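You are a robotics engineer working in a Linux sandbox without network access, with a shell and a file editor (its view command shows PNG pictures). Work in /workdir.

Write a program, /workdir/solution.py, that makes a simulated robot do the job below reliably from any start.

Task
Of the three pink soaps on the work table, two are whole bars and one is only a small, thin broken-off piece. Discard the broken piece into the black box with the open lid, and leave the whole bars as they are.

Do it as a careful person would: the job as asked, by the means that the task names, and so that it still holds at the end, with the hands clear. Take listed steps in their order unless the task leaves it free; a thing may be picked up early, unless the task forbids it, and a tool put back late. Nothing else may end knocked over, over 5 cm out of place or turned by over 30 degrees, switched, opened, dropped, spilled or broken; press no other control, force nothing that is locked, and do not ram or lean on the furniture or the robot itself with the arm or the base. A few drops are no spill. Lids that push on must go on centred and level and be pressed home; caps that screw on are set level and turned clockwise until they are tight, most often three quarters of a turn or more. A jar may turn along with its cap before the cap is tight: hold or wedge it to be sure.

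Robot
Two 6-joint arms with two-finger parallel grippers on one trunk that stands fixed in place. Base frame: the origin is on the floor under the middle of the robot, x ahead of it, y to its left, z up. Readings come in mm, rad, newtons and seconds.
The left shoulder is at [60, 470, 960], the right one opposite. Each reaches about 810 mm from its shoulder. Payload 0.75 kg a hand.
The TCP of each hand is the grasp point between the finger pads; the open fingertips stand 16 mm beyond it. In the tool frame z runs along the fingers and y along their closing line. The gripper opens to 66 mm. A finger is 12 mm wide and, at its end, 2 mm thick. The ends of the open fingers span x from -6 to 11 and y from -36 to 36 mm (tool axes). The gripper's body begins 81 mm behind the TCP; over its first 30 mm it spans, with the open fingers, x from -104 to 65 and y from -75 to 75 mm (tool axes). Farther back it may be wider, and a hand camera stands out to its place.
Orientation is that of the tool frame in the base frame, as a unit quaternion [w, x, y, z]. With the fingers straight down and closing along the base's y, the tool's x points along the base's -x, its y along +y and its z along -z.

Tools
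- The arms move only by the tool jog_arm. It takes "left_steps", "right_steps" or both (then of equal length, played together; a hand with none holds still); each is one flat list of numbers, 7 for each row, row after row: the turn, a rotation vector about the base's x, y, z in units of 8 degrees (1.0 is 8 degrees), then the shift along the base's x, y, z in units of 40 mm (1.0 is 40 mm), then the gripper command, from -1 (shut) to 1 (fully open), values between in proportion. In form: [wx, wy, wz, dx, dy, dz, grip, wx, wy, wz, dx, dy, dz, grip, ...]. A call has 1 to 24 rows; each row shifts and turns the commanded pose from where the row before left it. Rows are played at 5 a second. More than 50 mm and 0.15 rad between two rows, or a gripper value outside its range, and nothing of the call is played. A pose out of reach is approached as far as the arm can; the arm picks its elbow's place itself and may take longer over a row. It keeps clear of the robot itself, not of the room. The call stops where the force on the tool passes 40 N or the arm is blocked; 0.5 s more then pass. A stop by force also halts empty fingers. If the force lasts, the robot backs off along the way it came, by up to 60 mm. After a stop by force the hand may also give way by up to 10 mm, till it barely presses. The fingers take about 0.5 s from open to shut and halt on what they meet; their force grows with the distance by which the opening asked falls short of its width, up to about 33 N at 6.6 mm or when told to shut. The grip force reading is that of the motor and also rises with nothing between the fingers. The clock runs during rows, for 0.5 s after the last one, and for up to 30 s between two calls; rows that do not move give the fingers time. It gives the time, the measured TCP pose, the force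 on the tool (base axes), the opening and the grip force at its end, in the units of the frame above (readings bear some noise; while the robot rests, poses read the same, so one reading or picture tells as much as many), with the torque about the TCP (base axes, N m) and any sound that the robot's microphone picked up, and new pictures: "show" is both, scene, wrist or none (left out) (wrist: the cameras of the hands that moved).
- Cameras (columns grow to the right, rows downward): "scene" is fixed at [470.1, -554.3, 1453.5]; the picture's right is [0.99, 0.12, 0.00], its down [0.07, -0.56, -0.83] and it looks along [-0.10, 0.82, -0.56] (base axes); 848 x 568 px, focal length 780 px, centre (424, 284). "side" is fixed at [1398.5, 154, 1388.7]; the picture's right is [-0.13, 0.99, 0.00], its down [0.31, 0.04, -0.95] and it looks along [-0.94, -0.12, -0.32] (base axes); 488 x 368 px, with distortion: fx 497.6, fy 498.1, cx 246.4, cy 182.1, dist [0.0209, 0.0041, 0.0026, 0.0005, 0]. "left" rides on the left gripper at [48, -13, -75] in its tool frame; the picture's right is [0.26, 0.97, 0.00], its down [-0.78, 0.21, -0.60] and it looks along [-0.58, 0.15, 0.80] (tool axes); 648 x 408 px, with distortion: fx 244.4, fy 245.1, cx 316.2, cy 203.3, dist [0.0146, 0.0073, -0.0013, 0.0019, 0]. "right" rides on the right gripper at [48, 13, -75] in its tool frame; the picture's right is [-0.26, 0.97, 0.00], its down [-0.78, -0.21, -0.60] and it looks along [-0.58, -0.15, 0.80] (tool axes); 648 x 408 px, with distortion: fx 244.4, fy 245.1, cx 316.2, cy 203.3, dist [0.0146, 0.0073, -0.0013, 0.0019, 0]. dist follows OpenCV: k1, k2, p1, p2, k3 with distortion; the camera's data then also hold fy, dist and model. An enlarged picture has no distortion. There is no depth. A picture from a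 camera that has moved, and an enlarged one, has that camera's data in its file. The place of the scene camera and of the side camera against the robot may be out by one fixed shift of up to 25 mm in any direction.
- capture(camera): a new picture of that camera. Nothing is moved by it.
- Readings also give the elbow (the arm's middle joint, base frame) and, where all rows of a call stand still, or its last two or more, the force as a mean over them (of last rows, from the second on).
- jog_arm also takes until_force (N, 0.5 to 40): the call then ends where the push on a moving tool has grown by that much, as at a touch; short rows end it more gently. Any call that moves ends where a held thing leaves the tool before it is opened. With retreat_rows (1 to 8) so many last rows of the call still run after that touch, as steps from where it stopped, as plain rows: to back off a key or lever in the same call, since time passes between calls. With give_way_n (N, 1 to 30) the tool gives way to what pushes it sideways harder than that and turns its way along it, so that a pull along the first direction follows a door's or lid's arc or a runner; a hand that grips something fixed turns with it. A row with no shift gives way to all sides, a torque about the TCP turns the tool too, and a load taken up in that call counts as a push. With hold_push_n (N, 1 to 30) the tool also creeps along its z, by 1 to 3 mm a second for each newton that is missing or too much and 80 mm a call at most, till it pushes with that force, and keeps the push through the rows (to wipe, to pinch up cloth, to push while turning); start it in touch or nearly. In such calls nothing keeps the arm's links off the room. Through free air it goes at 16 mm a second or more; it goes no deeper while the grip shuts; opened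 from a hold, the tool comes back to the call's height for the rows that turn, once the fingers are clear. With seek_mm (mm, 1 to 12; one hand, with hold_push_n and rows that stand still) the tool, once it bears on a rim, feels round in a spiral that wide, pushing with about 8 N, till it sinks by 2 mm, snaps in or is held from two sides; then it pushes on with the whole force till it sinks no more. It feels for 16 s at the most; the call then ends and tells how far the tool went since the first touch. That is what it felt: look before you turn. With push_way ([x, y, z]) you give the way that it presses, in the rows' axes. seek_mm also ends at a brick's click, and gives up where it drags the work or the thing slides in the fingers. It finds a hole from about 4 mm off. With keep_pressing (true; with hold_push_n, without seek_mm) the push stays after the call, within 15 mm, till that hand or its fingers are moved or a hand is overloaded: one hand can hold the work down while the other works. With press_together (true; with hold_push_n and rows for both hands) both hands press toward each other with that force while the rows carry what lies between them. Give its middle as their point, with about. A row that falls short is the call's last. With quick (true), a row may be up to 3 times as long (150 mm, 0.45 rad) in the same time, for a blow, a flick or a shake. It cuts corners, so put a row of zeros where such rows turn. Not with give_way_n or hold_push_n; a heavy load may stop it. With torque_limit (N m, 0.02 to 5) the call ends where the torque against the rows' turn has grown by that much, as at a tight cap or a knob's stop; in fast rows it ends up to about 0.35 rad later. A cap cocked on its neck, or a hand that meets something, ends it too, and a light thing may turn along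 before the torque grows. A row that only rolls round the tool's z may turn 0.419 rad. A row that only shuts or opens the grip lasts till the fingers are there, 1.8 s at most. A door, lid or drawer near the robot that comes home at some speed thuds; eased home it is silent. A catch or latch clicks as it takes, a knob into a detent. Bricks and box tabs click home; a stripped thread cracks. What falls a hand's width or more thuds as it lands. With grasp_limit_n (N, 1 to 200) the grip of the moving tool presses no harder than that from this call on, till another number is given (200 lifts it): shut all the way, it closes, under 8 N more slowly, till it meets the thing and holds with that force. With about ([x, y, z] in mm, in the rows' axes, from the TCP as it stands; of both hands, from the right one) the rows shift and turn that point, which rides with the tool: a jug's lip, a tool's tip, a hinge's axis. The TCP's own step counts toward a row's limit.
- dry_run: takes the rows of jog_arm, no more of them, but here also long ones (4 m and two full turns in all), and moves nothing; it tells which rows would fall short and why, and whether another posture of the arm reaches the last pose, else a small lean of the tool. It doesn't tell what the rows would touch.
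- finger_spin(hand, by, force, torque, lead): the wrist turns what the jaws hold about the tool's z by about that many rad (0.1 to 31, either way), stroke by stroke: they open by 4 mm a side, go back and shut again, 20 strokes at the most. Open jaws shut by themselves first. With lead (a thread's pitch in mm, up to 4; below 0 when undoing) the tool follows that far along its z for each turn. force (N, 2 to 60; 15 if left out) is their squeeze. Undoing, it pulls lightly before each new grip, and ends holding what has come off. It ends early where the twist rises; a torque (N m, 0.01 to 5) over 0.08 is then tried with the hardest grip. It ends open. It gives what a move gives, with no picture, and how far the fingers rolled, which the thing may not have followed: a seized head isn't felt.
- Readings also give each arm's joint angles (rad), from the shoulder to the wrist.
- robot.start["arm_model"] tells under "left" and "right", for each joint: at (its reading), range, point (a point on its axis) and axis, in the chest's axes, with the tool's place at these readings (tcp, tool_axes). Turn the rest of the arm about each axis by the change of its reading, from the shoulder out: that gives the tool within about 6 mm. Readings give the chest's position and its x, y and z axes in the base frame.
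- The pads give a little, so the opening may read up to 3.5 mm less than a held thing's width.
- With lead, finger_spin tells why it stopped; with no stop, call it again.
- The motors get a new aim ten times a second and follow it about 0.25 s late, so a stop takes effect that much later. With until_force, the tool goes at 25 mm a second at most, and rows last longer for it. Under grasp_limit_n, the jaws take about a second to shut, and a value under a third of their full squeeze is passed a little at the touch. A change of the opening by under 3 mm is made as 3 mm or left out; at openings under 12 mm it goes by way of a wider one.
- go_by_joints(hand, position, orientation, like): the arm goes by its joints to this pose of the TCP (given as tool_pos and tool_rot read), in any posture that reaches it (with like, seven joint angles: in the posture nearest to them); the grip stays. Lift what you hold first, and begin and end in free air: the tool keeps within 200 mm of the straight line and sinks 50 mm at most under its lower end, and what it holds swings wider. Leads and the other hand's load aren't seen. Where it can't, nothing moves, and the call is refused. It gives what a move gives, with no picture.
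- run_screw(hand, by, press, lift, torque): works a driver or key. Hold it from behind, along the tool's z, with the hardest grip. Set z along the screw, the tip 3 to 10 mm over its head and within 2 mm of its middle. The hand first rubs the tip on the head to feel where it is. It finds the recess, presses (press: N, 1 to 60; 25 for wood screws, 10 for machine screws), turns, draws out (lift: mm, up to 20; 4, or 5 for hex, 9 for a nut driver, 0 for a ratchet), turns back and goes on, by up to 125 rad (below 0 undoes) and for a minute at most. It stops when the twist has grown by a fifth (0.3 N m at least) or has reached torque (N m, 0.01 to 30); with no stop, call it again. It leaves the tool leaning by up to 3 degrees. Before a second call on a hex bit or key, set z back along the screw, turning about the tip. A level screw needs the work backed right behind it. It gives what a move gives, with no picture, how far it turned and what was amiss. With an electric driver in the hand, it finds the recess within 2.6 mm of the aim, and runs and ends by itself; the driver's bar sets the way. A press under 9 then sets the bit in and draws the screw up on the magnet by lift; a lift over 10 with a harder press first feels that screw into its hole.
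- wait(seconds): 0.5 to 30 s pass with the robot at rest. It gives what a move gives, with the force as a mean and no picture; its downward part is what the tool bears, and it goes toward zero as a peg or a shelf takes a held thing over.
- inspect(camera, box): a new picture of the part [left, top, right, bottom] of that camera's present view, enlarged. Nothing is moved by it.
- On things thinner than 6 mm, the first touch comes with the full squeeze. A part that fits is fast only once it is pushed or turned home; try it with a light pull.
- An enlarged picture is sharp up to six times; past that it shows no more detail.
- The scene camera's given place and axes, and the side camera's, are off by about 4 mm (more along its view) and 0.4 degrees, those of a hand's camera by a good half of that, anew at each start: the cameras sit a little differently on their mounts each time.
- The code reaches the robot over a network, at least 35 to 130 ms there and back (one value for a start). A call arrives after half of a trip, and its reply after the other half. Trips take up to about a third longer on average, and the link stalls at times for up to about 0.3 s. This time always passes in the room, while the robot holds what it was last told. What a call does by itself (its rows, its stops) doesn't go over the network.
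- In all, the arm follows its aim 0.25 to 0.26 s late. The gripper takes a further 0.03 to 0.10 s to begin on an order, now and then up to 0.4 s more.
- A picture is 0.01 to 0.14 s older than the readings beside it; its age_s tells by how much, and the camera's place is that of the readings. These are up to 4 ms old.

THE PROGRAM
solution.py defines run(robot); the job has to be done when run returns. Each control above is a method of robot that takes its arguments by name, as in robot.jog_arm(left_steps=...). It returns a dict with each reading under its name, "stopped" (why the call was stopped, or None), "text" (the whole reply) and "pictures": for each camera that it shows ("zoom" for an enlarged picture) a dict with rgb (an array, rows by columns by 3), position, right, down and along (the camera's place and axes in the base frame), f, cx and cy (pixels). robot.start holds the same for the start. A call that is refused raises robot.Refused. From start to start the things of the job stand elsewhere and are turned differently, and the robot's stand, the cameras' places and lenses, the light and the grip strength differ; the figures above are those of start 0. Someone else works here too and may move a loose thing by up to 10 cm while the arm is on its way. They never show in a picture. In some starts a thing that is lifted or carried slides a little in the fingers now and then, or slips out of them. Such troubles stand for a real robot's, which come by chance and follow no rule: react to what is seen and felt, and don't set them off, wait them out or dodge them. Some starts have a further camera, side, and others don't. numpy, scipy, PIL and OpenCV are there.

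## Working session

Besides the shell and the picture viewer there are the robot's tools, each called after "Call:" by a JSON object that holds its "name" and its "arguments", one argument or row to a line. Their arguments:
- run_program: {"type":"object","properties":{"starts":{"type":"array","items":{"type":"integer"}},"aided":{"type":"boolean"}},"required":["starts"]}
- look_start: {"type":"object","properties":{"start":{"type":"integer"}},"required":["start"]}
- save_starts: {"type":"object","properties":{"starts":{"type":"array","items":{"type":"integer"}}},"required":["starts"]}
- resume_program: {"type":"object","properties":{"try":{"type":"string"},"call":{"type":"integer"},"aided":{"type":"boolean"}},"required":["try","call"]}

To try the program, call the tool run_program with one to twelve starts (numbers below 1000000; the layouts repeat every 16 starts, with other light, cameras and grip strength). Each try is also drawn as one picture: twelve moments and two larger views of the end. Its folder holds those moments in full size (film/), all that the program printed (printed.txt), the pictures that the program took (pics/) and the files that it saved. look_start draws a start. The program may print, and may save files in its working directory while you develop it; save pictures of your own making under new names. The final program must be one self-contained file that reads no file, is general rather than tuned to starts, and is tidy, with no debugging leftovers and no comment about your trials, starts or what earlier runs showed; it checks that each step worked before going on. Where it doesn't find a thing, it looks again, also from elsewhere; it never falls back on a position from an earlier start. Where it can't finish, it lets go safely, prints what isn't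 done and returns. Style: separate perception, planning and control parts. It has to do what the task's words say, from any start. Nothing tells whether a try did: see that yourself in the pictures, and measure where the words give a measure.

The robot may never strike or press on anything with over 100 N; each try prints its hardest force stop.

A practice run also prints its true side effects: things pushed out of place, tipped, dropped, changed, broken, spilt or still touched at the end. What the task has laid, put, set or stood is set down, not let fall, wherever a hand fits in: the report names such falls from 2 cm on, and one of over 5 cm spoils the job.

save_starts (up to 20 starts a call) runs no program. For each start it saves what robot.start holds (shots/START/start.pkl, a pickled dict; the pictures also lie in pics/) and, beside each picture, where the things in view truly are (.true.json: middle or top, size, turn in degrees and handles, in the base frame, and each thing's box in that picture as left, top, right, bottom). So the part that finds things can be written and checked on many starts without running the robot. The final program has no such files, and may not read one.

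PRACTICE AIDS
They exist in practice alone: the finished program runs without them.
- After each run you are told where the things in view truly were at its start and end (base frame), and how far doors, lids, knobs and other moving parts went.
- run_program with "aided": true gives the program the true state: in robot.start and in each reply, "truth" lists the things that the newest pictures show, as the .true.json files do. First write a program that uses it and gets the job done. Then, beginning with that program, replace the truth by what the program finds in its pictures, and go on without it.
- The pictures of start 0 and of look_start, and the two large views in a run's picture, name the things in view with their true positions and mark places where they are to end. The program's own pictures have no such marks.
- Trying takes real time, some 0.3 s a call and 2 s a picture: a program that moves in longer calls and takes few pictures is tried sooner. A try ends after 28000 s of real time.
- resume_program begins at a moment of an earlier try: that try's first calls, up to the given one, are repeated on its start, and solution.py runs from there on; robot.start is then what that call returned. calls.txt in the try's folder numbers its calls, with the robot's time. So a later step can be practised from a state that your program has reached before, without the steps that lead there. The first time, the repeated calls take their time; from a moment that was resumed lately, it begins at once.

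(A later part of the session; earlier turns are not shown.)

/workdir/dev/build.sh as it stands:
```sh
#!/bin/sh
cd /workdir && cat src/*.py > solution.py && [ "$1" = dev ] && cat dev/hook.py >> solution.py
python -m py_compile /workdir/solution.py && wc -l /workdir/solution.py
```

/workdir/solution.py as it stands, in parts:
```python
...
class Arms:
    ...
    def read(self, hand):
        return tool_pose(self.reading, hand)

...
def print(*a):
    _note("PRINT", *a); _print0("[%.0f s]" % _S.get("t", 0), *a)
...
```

```bash
cd /workdir && sh dev/build.sh && python - <<'EOF'
import ast,re,collections
src=open('/workdir/solution.py').read(); t=ast.parse(src)
defs=[]
for n in ast.walk(t):
    if isinstance(n,(ast.FunctionDef,ast.ClassDef)): defs.append(n.name)
    if isinstance(n,ast.Name) and isinstance(n.ctx,ast.Store): defs.append(n.id)
    if isinstance(n,ast.Attribute) and isinstance(n.ctx,ast.Store): defs.append(n.attr)
    if isinstance(n,(ast.Import,ast.ImportFrom)): defs+= [a.asname or a.name for a in n.names]
loads=collections.Counter([n.id for n in ast.walk(t) if isinstance(n,ast.Name) and isinstance(n.ctx,ast.Load)]+[n.attr for n in ast.walk(t) if isinstance(n,ast.Attribute) and isinstance(n.ctx,ast.Load)])
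print('unused',sorted({d for d in defs if not loads[d] and not d.startswith('__')}))
for f in ast.walk(t):
    if isinstance(f,ast.FunctionDef):
        used={n.id for n in ast.walk(f) if isinstance(n,ast.Name) and isinstance(n.ctx,ast.Load)}
        st={n.id for n in ast.walk(f) if isinstance(n,ast.Name) and isinstance(n.ctx,ast.Store)}|{a.arg for a in f.args.args}
        if st-used-{'_','self'}: print(f.name,st-used-{'_','self'})
print(max(map(len,src.splitlines())), re.findall(r'.*(?:open\(|truth|pickle|print\().*',src))
EOF
sed -n '/^def colour_maps/,/^def inside_polygon/p' solution.py; sed -n '/^# The sewing/,/^# The hand/p' solution.py; grep -n -B3 -A3 '^# =====' solution.py | head -70
```

```text
1540 /workdir/solution.py
unused ['_']
120 ['                print(f"Setback: {\': \'.join(setback.args)}.")', '            print("Done: the broken piece lies in the box, and the hands are clear.")', '        print("Not done: the broken piece was not seen in the box." + ("" if clear else " The hands are not clear."))']
def colour_maps(rgb):
    """How much each pixel looks like the wooden top, soap, black plastic or the green machine (0 to 1).

    Colours are taken against the table's wood, which cancels the camera's cast and brightness.
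    Soap is bright where it is pale and deep pink where it is shaded; the floor tiles are neither.
    The edge maps are not saturated, so that an edge lies where they fall fastest.
    """
    image = cv2.GaussianBlur(rgb.astype(np.float32), (0, 0), 0.7) + 2
    red, blue = np.log(image[..., 0] / image[..., 1]), np.log(image[..., 2] / image[..., 1])
    level = image.max(axis=2)
    wooden = (blue < -0.14) & (blue > -0.6) & (red > 0.04) & (red < 0.33) & (level > 105)
    wood_red, wood_blue, wood_level = ([np.median(c[wooden]) for c in (red, blue, level)]
                                       if wooden.sum() > 500 else (0.17, -0.3, 185.0))
    level = level / wood_level
    magenta = (red + blue - wood_red - wood_blue) / -wood_blue
    green = ramp(red, -0.02, -0.1) * ramp(level, 0.1, 0.17) * ramp(level, 0.9, 0.75)
    red, blue = red / wood_red, blue / wood_blue
    wood = ramp(magenta, 0.7, 0.4) * ramp(blue, 0.2, 0.45) * ramp(red, 0.15, 0.4) * ramp(level, 0.4, 0.6)
    pink = ramp(magenta, 0.3, 0.7) * ramp(red, 0.3, 0.65)
    near_green = cv2.dilate(cv2.blur(green, (7, 7)), np.ones((51, 51), np.uint8))
    machine = np.maximum(green, near_green * np.maximum(ramp(level, 0.6, 0.35), 0.55 * (1 - wood)))
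    return {"wood": wood,
            "pink": pink * ramp(level, 0.35, 0.55) * ramp(magenta + level, 1.4, 1.7),
            "pink edge": np.clip(magenta, -0.5, 1.6) * ramp(level, 0.2, 0.35),
            "held": pink * ramp(level, 0.12, 0.25),
            "held edge": np.clip(magenta, -0.5, 1.2) * ramp(level, 0.1, 0.25),
            "dark": ramp(level, 0.55, 0.25),
            "dark edge": 1.8 * (1 - np.minimum(level, 1.15)),
            "glare": ramp(image[..., 1], 228, 245),
            "machine": machine,
            "machine edge": machine}


def inside_polygon(corners, pixels):
# The sewing machine, from the point under its wheel: only ever an obstacle.
MACHINE = Shape("machine", "machine",
                (Block.spanning((-109, 105), (-28, 390), (0, 12)).corners(),
                 rounded_slab((70, 70, 226), 34.0, 10.0) + (0, 55, 5)),
                (Block.spanning((-110, 110), (-35, 400), (0, 24)), Block.spanning((-58, 45), (12, 100), (0, 240)),
                 Block.spanning((-66, 66), (-18, 12), (134, 266)), Block.spanning((40, 70), (-85, 0), (185, 215)),
                 Block.spanning((-45, 45), (55, 400), (0, 290))),
                np.array([-70, 15, 22.0]), np.radians([-5, 0, 5]))

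# The hand in the tool frame.  A finger's rows: z, x from, x to, and y from, y to outside its pad.
14-from scipy.linalg import block_diag
15-from scipy.spatial.transform import Rotation
16-
17:# ======================================================================================
18-# Geometry
19:# ======================================================================================
20-
21-TABLE_Z = 840.0
22-UP = np.array([0.0, 0.0, 1.0])
--
261-        return np.vstack([np.cross(axes, pose.p - pivots).T, axes.T])
262-
263-
264:# ======================================================================================
265-# Perception
266:# ======================================================================================
267-
268-SEARCH_X, SEARCH_Y = (290, 830), (-400, 480)
269-SHAPES = {"bar 1": BAR, "bar 2": BAR, "box": BOX, "piece": PIECE, "machine": MACHINE}
--
849-            return 0.0
850-        return self.views[camera].sight(self.things[name], list(self.things.values()))
851-
852:# ======================================================================================
853-# Planning
854:# ======================================================================================
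855-
856-IMPOSSIBLE = 100.0      # the cost from which a plan is not used
857-TIP_HEIGHT = 1.5        # of the fingertips over the table in a grasp
--
1170-        clear = gaps.min() > min(gaps[0] - 2, gaps[-1] - 2, 10) and stretch.max() < max(0.985, stretch[0] + 0.003)
1171-        return ways(bulge, 200), clear
1172-
1173:# ======================================================================================
1174-# Control
1175:# ======================================================================================
1176-
1177-ROW_UNITS = np.array([40.0] * 3 + [np.radians(8)] * 3)
1178-FAST, CARRY, SLOW = 0.9, 0.7, 0.25      # the longest row, in the units of a row
--
1270-        return {camera: (self.reading if camera in hands else self.robot.capture(camera=camera))["pictures"][camera]
1271-                for camera in cameras}
1272-
1273:# ======================================================================================
1274-# The job
1275:# ======================================================================================
1276-
1277-ROUNDS = 20
1278-PATIENCE = 4      # how often the same setback is put up with
```

```bash
cd /workdir && cat dev/build.sh && wc -l src/*.py solution.py && head -5 src/c_plan.py src/d_ctrl.py src/e_job.py && grep -n "near_green" -B6 -A10 src/b_perc.py
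```

```text
#!/bin/sh
cd /workdir && cat src/*.py > solution.py && [ "$1" = dev ] && cat dev/hook.py >> solution.py
python -m py_compile /workdir/solution.py && wc -l /workdir/solution.py
   262 src/a_geom.py
   588 src/b_perc.py
   321 src/c_plan.py
   100 src/d_ctrl.py
   269 src/e_job.py
  1540 solution.py
  3080 total
==> src/c_plan.py <==

# ======================================================================================
# Planning
# ======================================================================================


==> src/d_ctrl.py <==

# ======================================================================================
# Control
# ======================================================================================


==> src/e_job.py <==

# ======================================================================================
# The job
# ======================================================================================

78-    level = level / wood_level
79-    magenta = (red + blue - wood_red - wood_blue) / -wood_blue
80-    green = ramp(red, -0.02, -0.1) * ramp(level, 0.1, 0.17) * ramp(level, 0.9, 0.75)
81-    red, blue = red / wood_red, blue / wood_blue
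82-    wood = ramp(magenta, 0.7, 0.4) * ramp(blue, 0.2, 0.45) * ramp(red, 0.15, 0.4) * ramp(level, 0.4, 0.6)
83-    pink = ramp(magenta, 0.3, 0.7) * ramp(red, 0.3, 0.65)
84:    near_green = cv2.dilate(cv2.blur(green, (7, 7)), np.ones((51, 51), np.uint8))
85:    machine = np.maximum(green, near_green * np.maximum(ramp(level, 0.6, 0.35), 0.55 * (1 - wood)))
86-    return {"wood": wood,
87-            "pink": pink * ramp(level, 0.35, 0.55) * ramp(magenta + level, 1.4, 1.7),
88-            "pink edge": np.clip(magenta, -0.5, 1.6) * ramp(level, 0.2, 0.35),
89-            "held": pink * ramp(level, 0.12, 0.25),
90-            "held edge": np.clip(magenta, -0.5, 1.2) * ramp(level, 0.1, 0.25),
91-            "dark": ramp(level, 0.55, 0.25),
92-            "dark edge": 1.8 * (1 - np.minimum(level, 1.15)),
93-            "glare": ramp(image[..., 1], 228, 245),
94-            "machine": machine,
95-            "machine edge": machine}
```

```bash
cd /workdir && cat solution.py | sed -n 1,560p
```

```text
"""Pick the broken-off piece of soap from the work table and discard it into the open black box.

Parts of this file: geometry (sizes of the things and of the hand), perception (outlines of
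known shapes fitted to the pictures), planning (reach and clearance), control (moves that are
corrected by what the hand camera sees) and the job itself.  Lengths are in mm, angles in rad.
"""
import itertools
from collections import Counter
from copy import copy
from dataclasses import dataclass, replace

import cv2
import numpy as np
from scipy.linalg import block_diag
from scipy.spatial.transform import Rotation

# ======================================================================================
# Geometry
# ======================================================================================

TABLE_Z = 840.0
UP = np.array([0.0, 0.0, 1.0])
HANDS = ("left", "right")
RNG = np.random.default_rng(0)


def other_hand(hand):
    return HANDS[1 - HANDS.index(hand)]


def turn(rotvec):
    return Rotation.from_rotvec(rotvec).as_matrix()


def rotvec_of(matrix):
    return Rotation.from_matrix(matrix).as_rotvec()


def unit(v):
    return v / np.linalg.norm(v, axis=-1, keepdims=True)


def ramp(value, zero, one):
    return np.clip((value - zero) / (one - zero), 0.0, 1.0)


@dataclass(frozen=True)
class Pose:
    """A frame: its origin p and its axes as the columns of R.  Both may be stacks."""
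    p: np.ndarray
    R: np.ndarray

    def __getitem__(self, index):
        return Pose(self.p[index], self.R[index])

    def apply(self, points):
        return points @ np.swapaxes(self.R, -1, -2) + self.p[..., None, :]

    def local(self, points):
        return (points - self.p) @ self.R

    def shifted(self, shift):
        return Pose(self.p + shift, self.R)

    def backed(self, distance):
        """The pose drawn back along its own z."""
        return self.shifted(-distance * self.R[..., 2])

    def then(self, inner):
        """A pose that is given in this frame, in the outer frame."""
        return Pose(self.p + self.R @ inner.p, self.R @ inner.R)

    def inverse(self):
        return Pose(-self.p @ self.R, self.R.T)

    def relative(self, other):
        """Another pose in this frame."""
        return self.inverse().then(other)

    def step_to(self, other):
        """The shift and the turn, as six numbers in the outer frame, that lead to another pose."""
        return np.concatenate([other.p - self.p, rotvec_of(other.R @ np.swapaxes(self.R, -1, -2))], axis=-1)

    def stepped(self, step):
        return Pose(self.p + step[..., :3], turn(step[..., 3:]) @ self.R)

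    def line_to(self, other):
        """Poses along the straight way to another pose."""
        return self.stepped(np.linspace(0, 1, 200)[:, None] * self.step_to(other))


@dataclass(frozen=True)
class Block:
    """An oriented cuboid."""
    centre: np.ndarray
    half: np.ndarray
    R: np.ndarray

    @staticmethod
    def spanning(xs, ys, zs):
        low, high = np.array([xs, ys, zs], float).T
        return Block((low + high) / 2, (high - low) / 2, np.eye(3))

    def placed(self, pose):
        return Block(pose.p + pose.R @ self.centre, self.half, pose.R @ self.R)

    def corners(self):
        return self.centre + (np.array(list(itertools.product((-1, 1), repeat=3))) * self.half) @ self.R.T

    def distance(self, points):
        """Signed distance of points from the surface."""
        q = np.abs((points - self.centre) @ self.R) - self.half
        return np.linalg.norm(np.maximum(q, 0), axis=-1) + np.minimum(q.max(axis=-1), 0)

    def crossing(self, origin, rays):
        """Where rays enter and leave, the axis of the face that they enter, and the cosine against it."""
        origin, rays = (origin - self.centre) @ self.R, rays @ self.R + 1e-12
        near, far = ((sign * np.sign(rays) * self.half - origin) / rays for sign in (-1, 1))
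        face = near.argmax(axis=-1)
        return near.max(axis=-1), far.min(axis=-1), face, np.abs(np.take_along_axis(rays, face[..., None], -1))[..., 0]


def rounded_slab(size, corner, edge):
    """Vertices of a slab that stands on z = 0, with round corners and round upper and lower edges."""
    vertices = []
    for rise, inset in ((0, 1), (0.3, 0.3), (1, 0)):
        for angle in np.radians([0, 30, 60, 90]):
            radius = corner - inset * edge
            x = size[0] / 2 - corner + radius * np.cos(angle)
            y = size[1] / 2 - corner + radius * np.sin(angle)
            vertices += itertools.product((-x, x), (-y, y), (rise * edge, size[2] - rise * edge))
    return np.unique(np.round(vertices, 3), axis=0)


@dataclass(frozen=True, eq=False)
class Shape:
    """A kind of thing in its own frame, whose origin lies on the table."""
    name: str
    colour: str        # the colour map in which it stands out
    hulls: tuple       # vertices of the convex parts that make its outline
    blocks: tuple      # what the hand has to keep clear of
    core: np.ndarray   # a point well inside it
    yaws: np.ndarray   # the turns at which it is looked for


def soap_shape(name, size, corner, edge):
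    x, y, z = size
    return Shape(name, "pink", (rounded_slab(size, corner, edge),),
                 (Block.spanning((-x / 2, x / 2), (-y / 2, y / 2), (0, z)),),
                 np.array([0, 0, z / 2]), np.radians(np.arange(0, 180, 15)))


PIECE_SIZE = np.array([46.0, 31.0, 14.0])
PIECE = soap_shape("piece", PIECE_SIZE, 12.0, 3.5)
HELD_PIECE = replace(PIECE, colour="held")
BAR = soap_shape("bar", (76.0, 54.0, 36.0), 5.0, 5.0)

# The box has its hinge on its +y side; the open lid leans a little over the mouth.
BOX_SIZE = np.array([88.0, 70.0, 102.0])
BOX_WALL = 3.0
BOX_MOUTH = BOX_SIZE[:2] / 2 - BOX_WALL      # half its length and width
BOX_BODY = Block.spanning((-44, 44), (-35, 35), (0, 102))
BOX_LID = Block.spanning((-44, 44), (-68.5, 1.5), (-9, 1)).placed(
    Pose(np.array([0, 32.7, 111.0]), turn([-np.radians(80), 0, 0])))
LID_FACE = ((102, 109, 178), (32, 24, 12))      # heights, and the y of the lid's inner face at them
BOX_WALLS = (Block.spanning((-44, -41), (-35, 35), (0, 102)), Block.spanning((41, 44), (-35, 35), (0, 102)),
             Block.spanning((-44, 44), (-35, -32), (0, 102)), Block.spanning((-44, 44), (32, 35), (0, 102)))
BOX = Shape("box", "dark", (rounded_slab(BOX_SIZE, 2.0, 1.0), BOX_LID.corners()), BOX_WALLS + (BOX_LID,),
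            np.array([0, 0, 60.0]), np.radians(np.arange(0, 360, 12)))

# The sewing machine, from the point under its wheel: only ever an obstacle.
MACHINE = Shape("machine", "machine",
                (Block.spanning((-109, 105), (-28, 390), (0, 12)).corners(),
                 rounded_slab((70, 70, 226), 34.0, 10.0) + (0, 55, 5)),
                (Block.spanning((-110, 110), (-35, 400), (0, 24)), Block.spanning((-58, 45), (12, 100), (0, 240)),
                 Block.spanning((-66, 66), (-18, 12), (134, 266)), Block.spanning((40, 70), (-85, 0), (185, 215)),
                 Block.spanning((-45, 45), (55, 400), (0, 290))),
                np.array([-70, 15, 22.0]), np.radians([-5, 0, 5]))

# The hand in the tool frame.  A finger's rows: z, x from, x to, and y from, y to outside its pad.
FINGERTIP = 16.0
FULL_OPENING = 66.0
LINK_RADIUS = 42.0
FINGER_SECTIONS = np.array([[16, -5, 8, 0, 2], [-10, -13, 15, 2, 15], [-35, -22, 21, 4, 25],
                            [-55, -30, 30, 6, 28], [-64, -28, 28, 7, 28], [-76, -21, 21, 7, 28]], float)
HAND_BLOCKS = (Block.spanning((-22, 24), (-77, 77), (-107, -76)),
               Block.spanning((-116, -62), (-26, 26), (-143, -98)),
               Block.spanning((-62, 33), (-32, 32), (-180, -90)))
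HAND_CAMERA = {"left": Block.spanning((24, 66), (-26, -2), (-97, -72)),
               "right": Block.spanning((24, 66), (2, 26), (-97, -72))}


def finger_points(opening, side, sections=FINGER_SECTIONS):
    return np.array([(x, side * (opening / 2 + y), z) for z, x0, x1, y0, y1 in sections
                     for x in (x0, x1) for y in (y0, y1)])


def tool_pose(reading, hand):
    w, x, y, z = reading[hand + "_tool_rot"]
    return Pose(np.array(reading[hand + "_tool_pos"], float), Rotation.from_quat([x, y, z, w]).as_matrix())


class Kinematics:
    """One arm.  Its joints: waist, upper arm and forearm from the vertical, forearm roll, wrist bend, spin."""

    def __init__(self, start, hand):
        model = start["arm_model"][hand]
        points = np.array(model["point"]) @ np.array(start["chest axes"]) + start["chest position"]
        self.shoulder = points[1]
        self.upper, self.fore = (np.linalg.norm(points[b] - points[a]) for a, b in ((1, 3), (3, 5)))
        self.tool = np.linalg.norm(np.array(model["tcp"]) - model["point"][5])
        upper_arm, outward = points[3] - points[1], unit((points[5] - points[1])[:2])
        crank = np.arctan2(upper_arm[:2] @ outward, upper_arm[2]) - model["at"][1]
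        ranges = np.array(model["range"])
        self.low = np.array([ranges[0, 0], ranges[1, 0] + crank, 0, ranges[4, 0], 0.15, ranges[6, 0]])
        self.high = np.array([ranges[0, 1], ranges[1, 1] + crank, np.pi, ranges[4, 1], ranges[5, 1], ranges[6, 1]])

    def wrist(self, pose):
        return pose.p - self.tool * pose.R[..., 2]

    def stretch(self, pose):
        """How far the wrist is from the shoulder, as a share of the straight arm."""
        return np.linalg.norm(self.wrist(pose) - self.shoulder, axis=-1) / (self.upper + self.fore)

    def joints(self, pose):
        x, y, z = np.moveaxis(self.wrist(pose) - self.shoulder, -1, 0)
        span, slope = np.sqrt(x * x + y * y + z * z), np.arctan2(np.hypot(x, y), z)

        def corner(near, far):
            return np.arccos(np.clip((span ** 2 + near ** 2 - far ** 2) / (2 * span * near), -1, 1))

        waist, fore = np.arctan2(y, x), slope + corner(self.fore, self.upper)
        W = np.swapaxes(self._turns("ZY", waist, fore), -1, -2) @ pose.R
        return np.stack([waist, slope - corner(self.upper, self.fore), fore,
                         np.arctan2(W[..., 1, 2], W[..., 0, 2]), np.arccos(np.clip(W[..., 2, 2], -1, 1)),
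                         np.arctan2(W[..., 2, 1], -W[..., 2, 0])], axis=-1)

    @staticmethod
    def _turns(axes, *angles):
        return Rotation.from_euler(axes, np.stack(angles, axis=-1)).as_matrix()

    def elbow(self, q):
        return self.shoulder + self.upper * self._turns("ZY", q[..., 0], q[..., 1])[..., 2]

    def pose(self, q):
        forearm = self._turns("ZY", q[..., 0], q[..., 2])
        R = forearm @ self._turns("ZYZ", q[..., 3], q[..., 4], q[..., 5])
        return Pose(self.elbow(q) + self.fore * forearm[..., 2] + self.tool * R[..., 2], R)

    def slack(self, q):
        """The angle left to the nearest end of a joint's travel."""
        return np.minimum(q - self.low, self.high - q).min(axis=-1)

    def jacobian(self, pose):
        """Shift (rows 0 to 2) and turn (rows 3 to 5) of the tool for a turn of each joint."""
        q, wrist = self.joints(pose), self.wrist(pose)
        elbow, across = self.elbow(q), np.array([-np.sin(q[0]), np.cos(q[0]), 0])
        forearm, fingers = unit(wrist - elbow), pose.R[:, 2]
        axes = np.array([UP, across, across, forearm, unit(np.cross(forearm, fingers)), fingers])
        pivots = np.array([self.shoulder, self.shoulder, elbow, wrist, wrist, wrist])
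        return np.vstack([np.cross(axes, pose.p - pivots).T, axes.T])


# ======================================================================================
# Perception
# ======================================================================================

SEARCH_X, SEARCH_Y = (290, 830), (-400, 480)
SHAPES = {"bar 1": BAR, "bar 2": BAR, "box": BOX, "piece": PIECE, "machine": MACHINE}
FAINTLY = 0.1            # the sight from which a picture shows a thing at all
CLEARLY = 0.3            # and from which it shows it clearly
LONGEST_MOVE = 130.0     # how far a thing can have been moved between two looks


@dataclass(eq=False)
class Thing:
    shape: Shape
    p: np.ndarray
    yaw: float
    witnesses: frozenset = frozenset()      # the cameras that have shown it clearly at this place

    @property
    def confirmed(self):
        return len(self.witnesses) >= 2

    @property
    def pose(self):
        c, s = np.cos(self.yaw), np.sin(self.yaw)
        return Pose(self.p, np.array([[c, -s, 0], [s, c, 0], [0, 0, 1]]))

    @property
    def core(self):
        return self.p + self.pose.R @ self.shape.core

    def blocks(self):
        return [block.placed(self.pose) for block in self.shape.blocks]

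    def near(self, other, distance, angle=np.inf):
        turned = abs((self.yaw - other.yaw + np.pi) % (2 * np.pi) - np.pi)
        return np.linalg.norm(self.p - other.p) < distance and turned < angle

    def stands_in(self, other):
        """Whether its middle is too near to another thing for both to be there."""
        solids = [BOX_BODY.placed(other.pose)] if other.shape is BOX else other.blocks()
        return min(block.distance(self.p + 7 * UP) for block in solids) < (5 if self.shape is PIECE else 20)


@dataclass(frozen=True)
class Offset:
    """How far a camera or a hand truly is from its reading: a shift, and a turn about its origin."""
    shift: np.ndarray
    rotvec: np.ndarray

    def true_pose(self, read):
        return Pose(read.p + self.shift, turn(self.rotvec) @ read.R)

    def read_pose(self, true):
        return Pose(true.p - self.shift, turn(-self.rotvec) @ true.R)

    def plus(self, change):
        return Offset(self.shift + change[:3], self.rotvec + change[3:])


NO_OFFSET = Offset(np.zeros(3), np.zeros(3))


def colour_maps(rgb):
    """How much each pixel looks like the wooden top, soap, black plastic or the green machine (0 to 1).

    Colours are taken against the table's wood, which cancels the camera's cast and brightness.
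    Soap is bright where it is pale and deep pink where it is shaded; the floor tiles are neither.
    The edge maps are not saturated, so that an edge lies where they fall fastest.
    """
    image = cv2.GaussianBlur(rgb.astype(np.float32), (0, 0), 0.7) + 2
    red, blue = np.log(image[..., 0] / image[..., 1]), np.log(image[..., 2] / image[..., 1])
    level = image.max(axis=2)
    wooden = (blue < -0.14) & (blue > -0.6) & (red > 0.04) & (red < 0.33) & (level > 105)
    wood_red, wood_blue, wood_level = ([np.median(c[wooden]) for c in (red, blue, level)]
                                       if wooden.sum() > 500 else (0.17, -0.3, 185.0))
    level = level / wood_level
    magenta = (red + blue - wood_red - wood_blue) / -wood_blue
    green = ramp(red, -0.02, -0.1) * ramp(level, 0.1, 0.17) * ramp(level, 0.9, 0.75)
    red, blue = red / wood_red, blue / wood_blue
    wood = ramp(magenta, 0.7, 0.4) * ramp(blue, 0.2, 0.45) * ramp(red, 0.15, 0.4) * ramp(level, 0.4, 0.6)
    pink = ramp(magenta, 0.3, 0.7) * ramp(red, 0.3, 0.65)
    near_green = cv2.dilate(cv2.blur(green, (7, 7)), np.ones((51, 51), np.uint8))
    machine = np.maximum(green, near_green * np.maximum(ramp(level, 0.6, 0.35), 0.55 * (1 - wood)))
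    return {"wood": wood,
            "pink": pink * ramp(level, 0.35, 0.55) * ramp(magenta + level, 1.4, 1.7),
            "pink edge": np.clip(magenta, -0.5, 1.6) * ramp(level, 0.2, 0.35),
            "held": pink * ramp(level, 0.12, 0.25),
            "held edge": np.clip(magenta, -0.5, 1.2) * ramp(level, 0.1, 0.25),
            "dark": ramp(level, 0.55, 0.25),
            "dark edge": 1.8 * (1 - np.minimum(level, 1.15)),
            "glare": ramp(image[..., 1], 228, 245),
            "machine": machine,
            "machine edge": machine}


def inside_polygon(corners, pixels):
    """Which pixels lie in a convex polygon, given in the order of cv2.convexHull."""
    steps = np.roll(corners, -1, axis=0) - corners
    relative = pixels[:, None] - corners
    return (steps[:, 0] * relative[..., 1] - steps[:, 1] * relative[..., 0] > 0).all(axis=1)


def unblocked(eyes, points, things):
    """For each eye, which points none of these things stands in front of."""
    rays = points - eyes[:, None]
    free = np.ones(rays.shape[:2], bool)
    for thing in things:
        for block in thing.blocks():
            enter, leave = block.crossing(eyes[:, None], rays)[:2]
            free &= (enter > leave) | (enter > 1) | (leave < 0)
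    return free


class View:
    """One picture, free of distortion, with the place of its camera and the parts that the robot hides."""

    def __init__(self, camera, picture, reading):
        self.camera = camera
        self.focal = np.array([picture["f"], picture.get("fy", picture["f"])])
        self.middle = np.array([picture["cx"], picture["cy"]])
        self.read = Pose(np.array(picture["position"], float), Rotation.from_matrix(
            np.array([picture["right"], picture["down"], picture["along"]]).T).as_matrix())
        self.mount = tool_pose(reading, camera) if camera in HANDS else self.read
        self.place(NO_OFFSET)
        self.rgb = np.ascontiguousarray(picture["rgb"])
        covered = np.ones(self.rgb.shape[:2], np.float32)
        if picture.get("dist") is not None:
            K = np.array([[self.focal[0], 0, self.middle[0]], [0, self.focal[1], self.middle[1]], [0, 0, 1]])
            self.rgb, covered = (cv2.undistort(a, K, np.array(picture["dist"], float)) for a in (self.rgb, covered))
        self.maps = colour_maps(self.rgb)
        self.open = cv2.erode((covered > 0.99).astype(np.uint8), np.ones((5, 5), np.uint8), borderValue=0)

    def hide(self, points):
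        """Leave out the part of the picture that a convex body covers."""
        pixels, depth = self.project(points)
        if (depth > 4).sum() >= 3:
            hull = cv2.convexHull(np.clip(pixels[depth > 4], -8000, 8000).astype(np.int32))
            cv2.fillConvexPoly(self.open, hull, 0)
            cv2.polylines(self.open, [hull], True, 0, 14)

    def place(self, offset):
        """Put the camera where this offset of its mount takes it."""
        self.offset, R = offset, turn(offset.rotvec)
        self.frame = Pose(self.mount.p + offset.shift + R @ (self.read.p - self.mount.p), R @ self.read.R)

    def project(self, points, frames=None):
        """Pixels and depths of points, in this picture or if the camera stood at each of these frames."""
        seen = self.frame.local(points) if frames is None else (points - frames.p[:, None]) @ frames.R
        depth = np.maximum(seen[..., 2], 1.0)
        return seen[..., :2] / depth[..., None] * self.focal + self.middle, depth

    def pixels_for(self, width, point):
        return max(1.5, width * self.focal[0] / self.project(point)[1])

    @staticmethod
    def at(image, pixels):
        """The image's values at the nearest pixels, 0 beyond its border."""
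        col, row = np.moveaxis(np.rint(np.clip(pixels, -1, 9999)).astype(int), -1, 0)
        inside = (col >= 0) & (row >= 0) & (col < image.shape[1]) & (row < image.shape[0])
        return image[row * inside, col * inside] * inside

    def shows(self, points, frames=None):
        """Which points lie in the part of the picture that the robot leaves free."""
        pixels, depth = self.project(points, frames)
        return (self.at(self.open, pixels) > 0) & (depth > 10)

    def hulls(self, thing):
        """For each convex part of a thing: the points that make its outline, and their pixels."""
        found = []
        for vertices in thing.shape.hulls:
            points = thing.pose.apply(vertices)
            pixels, depth = self.project(points)
            if depth.min() > 10:
                order = cv2.convexHull(pixels.astype(np.float32), returnPoints=False)[:, 0]
                found.append((points[order], pixels[order]))
        return found

    def outline(self, thing, count, others=()):
        """Points spread along a thing's outline, their outward normals, and which no other thing hides."""
        hulls = self.hulls(thing)
        result = [np.zeros((0, 5))]
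        for index, (points, pixels) in enumerate(hulls):
            steps = np.roll(pixels, -1, axis=0) - pixels
            ends = np.r_[0, np.cumsum(np.linalg.norm(steps, axis=1))]
            along = (np.arange(count) + 0.5) / count * ends[-1]
            edge = np.searchsorted(ends, along) - 1
            share = ((along - ends[edge]) / np.diff(ends)[edge])[:, None]
            samples = points[edge] * (1 - share) + np.roll(points, -1, axis=0)[edge] * share
            normals = unit(steps[edge])[:, ::-1] * (1, -1)
            outer = np.ones(count, bool)
            for _, cover in hulls[:index] + hulls[index + 1:]:
                outer &= ~inside_polygon(cover, self.project(samples)[0] + 2 * normals)
            result.append(np.c_[samples, normals][outer])
        result = np.vstack(result)
        points, normals = result[:, :3], result[:, 3:]
        pixels, margin = self.project(points)[0], max(3, self.pixels_for(3, thing.core))
        alike = [other for other in others if other.shape.colour == thing.shape.colour]
        clear = unblocked(self.frame.p[None], points, [other for other in others if other not in alike])[0]
        for other in alike:
            for _, cover in self.hulls(other) if other is not thing else ():
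                clear &= ~inside_polygon(cover, pixels + 2 * normals)
                clear &= ~inside_polygon(cover, pixels - margin * normals)
        return points, normals, clear

    def mirroring(self, thing, points, normals):
        """Which outline points bound a face of the glossy box that is seen so flat that it mirrors the table."""
        flat = np.zeros(len(points), bool)
        if thing.shape is BOX:
            pixels = self.project(points)[0] - 1.5 * normals
            rays = unit(np.c_[(pixels - self.middle) / self.focal, np.ones(len(pixels))]) @ self.frame.R.T
            for part in (BOX_BODY, BOX_LID):
                near, far, face, slant = part.placed(thing.pose).crossing(self.frame.p, rays)
                mouth = (face == 2) & (part is BOX_BODY)
                flat |= (near < far) & ~mouth & (slant < 0.35)
        return flat

    def evidence(self, thing, points, normals, gap, pixels):
        """For outline points if they lay at these pixels: up to 1 for an edge, 0 if hidden, -1 for bare table."""
        colour, inner, outer = thing.shape.colour, pixels - gap * normals, pixels + gap * normals
        inside, outside = self.at(self.maps[colour], inner), self.at(self.maps[colour], outer)
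        if colour == "pink":
            outside = np.maximum(outside, 0.6 * (1 - self.at(self.maps["wood"], outer)))
            against = np.maximum(1 - inside - self.at(self.maps["dark"], inner) - self.at(self.maps["glare"], inner), 0)
        else:
            against = self.at(self.maps["wood"], inner) * ~self.mirroring(thing, points, normals)
        return (inside * (1 - outside) - against) * self.at(self.open, inner) * self.at(self.open, outer)

    def judge(self, thing, others=()):
        """The shares of a thing's outline that speak for and against its being there."""
        points, normals, clear = self.outline(thing, 48, others)
        if not len(points):
            return 0.0, 0.0
        gap = max(2.0, self.pixels_for(2.5, thing.core))
        evidence = clear * self.evidence(thing, points, normals, gap, self.project(points)[0])
        return float(np.maximum(evidence, 0).mean()), float(np.maximum(-evidence, 0).mean())

    def sight(self, thing, others=()):
        """How clearly the picture shows a thing at its place, from -1 to 1."""
        support, against = self.judge(thing, others)
        return support - against

    def contradicts(self, thing, others=()):
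        return self.judge(thing, others)[1] > 0.17


def witnesses(views, thing, others):
    return frozenset(view.camera for view in views if view.sight(thing, others) > CLEARLY)


def find_edges(view, thing, others, reach):
    """Where the picture shows edges within reach (mm) of a thing's outline: points, normals, pixels."""
    points, normals, clear = view.outline(thing, 64, others)
    points, normals = points[clear], normals[clear]
    if not len(points):
        return points, normals, normals
    colour, pixels = thing.shape.colour, view.project(points)[0]
    reach = int(np.ceil(np.clip(view.pixels_for(reach, thing.core), 2.5, 40)))
    steps = np.arange(-reach - 2, reach + 2.1, 0.5)
    lines = pixels[:, None] + steps[:, None] * normals[:, None]
    profile = cv2.remap(view.maps[colour + " edge"].astype(np.float32),
                        np.clip(lines, -9, 9999).astype(np.float32), None, cv2.INTER_LINEAR)
    visible = view.at(view.open, lines) > 0
    before, after = profile[:, :-8], profile[:, 8:]
    drop = (before - after) * (visible[:, :-8] & visible[:, 8:]) * ramp(before, 0.45, 0.9)
    best = np.argmax(drop * (1 - 0.3 * (steps[4:-4] / reach) ** 2), axis=1)
    rows, window = np.arange(len(best)), best[:, None] + np.arange(8)
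    fall = np.maximum(-np.diff(profile, axis=1)[rows[:, None], window], 0) ** 2 + 1e-12
    edges = pixels + (((steps[window] + 0.25) * fall).sum(axis=1) / fall.sum(axis=1))[:, None] * normals
    good = (drop[rows, best] > 0.35) & (view.at(view.open, edges + 4 * normals) > 0)
    good &= (view.at(view.open, pixels) > 0) & ~view.mirroring(thing, points, normals)
    if colour == "pink":
        good &= view.at(view.maps["dark"], edges + 3 * normals) < 0.7
    return points[good], normals[good], edges[good]


def fit_outlines(views, things, prior, others, reaches=(6, 4, 4, 3, 2, 2), moved=None):
    """Shift the cameras and the things until the outlines lie on the edges in the pictures.

    The unknowns are six per view (shift, turn) and four per thing (shift, yaw); prior is their
    covariance, and moved is how far they already are from its mean.  Returns both anew.
    """
    information = np.linalg.inv(prior)
    moved = np.zeros(len(prior)) if moved is None else moved
    first_thing = 6 * len(views)
    for reach in reaches:
        normal, rhs = information.copy(), -information @ moved
        for (i, view), (j, thing) in itertools.product(enumerate(views), enumerate(things)):
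            points, normals, edges = find_edges(view, thing, others, reach)
            if len(points) < 8:
                continue
            pixels, depth = view.project(points)
            miss = ((edges - pixels) * normals).sum(axis=1)
            weights = 0.15 / (1 + (miss / max(0.8, 0.35 * view.pixels_for(reach, thing.core))) ** 2)
            slope = normals * view.focal / depth[:, None]
            slope = np.c_[slope, -(slope * (pixels - view.middle) / view.focal).sum(axis=1)] @ view.frame.R.T
            J = np.c_[-slope, -np.cross(points - view.mount.p - view.offset.shift, slope),
```

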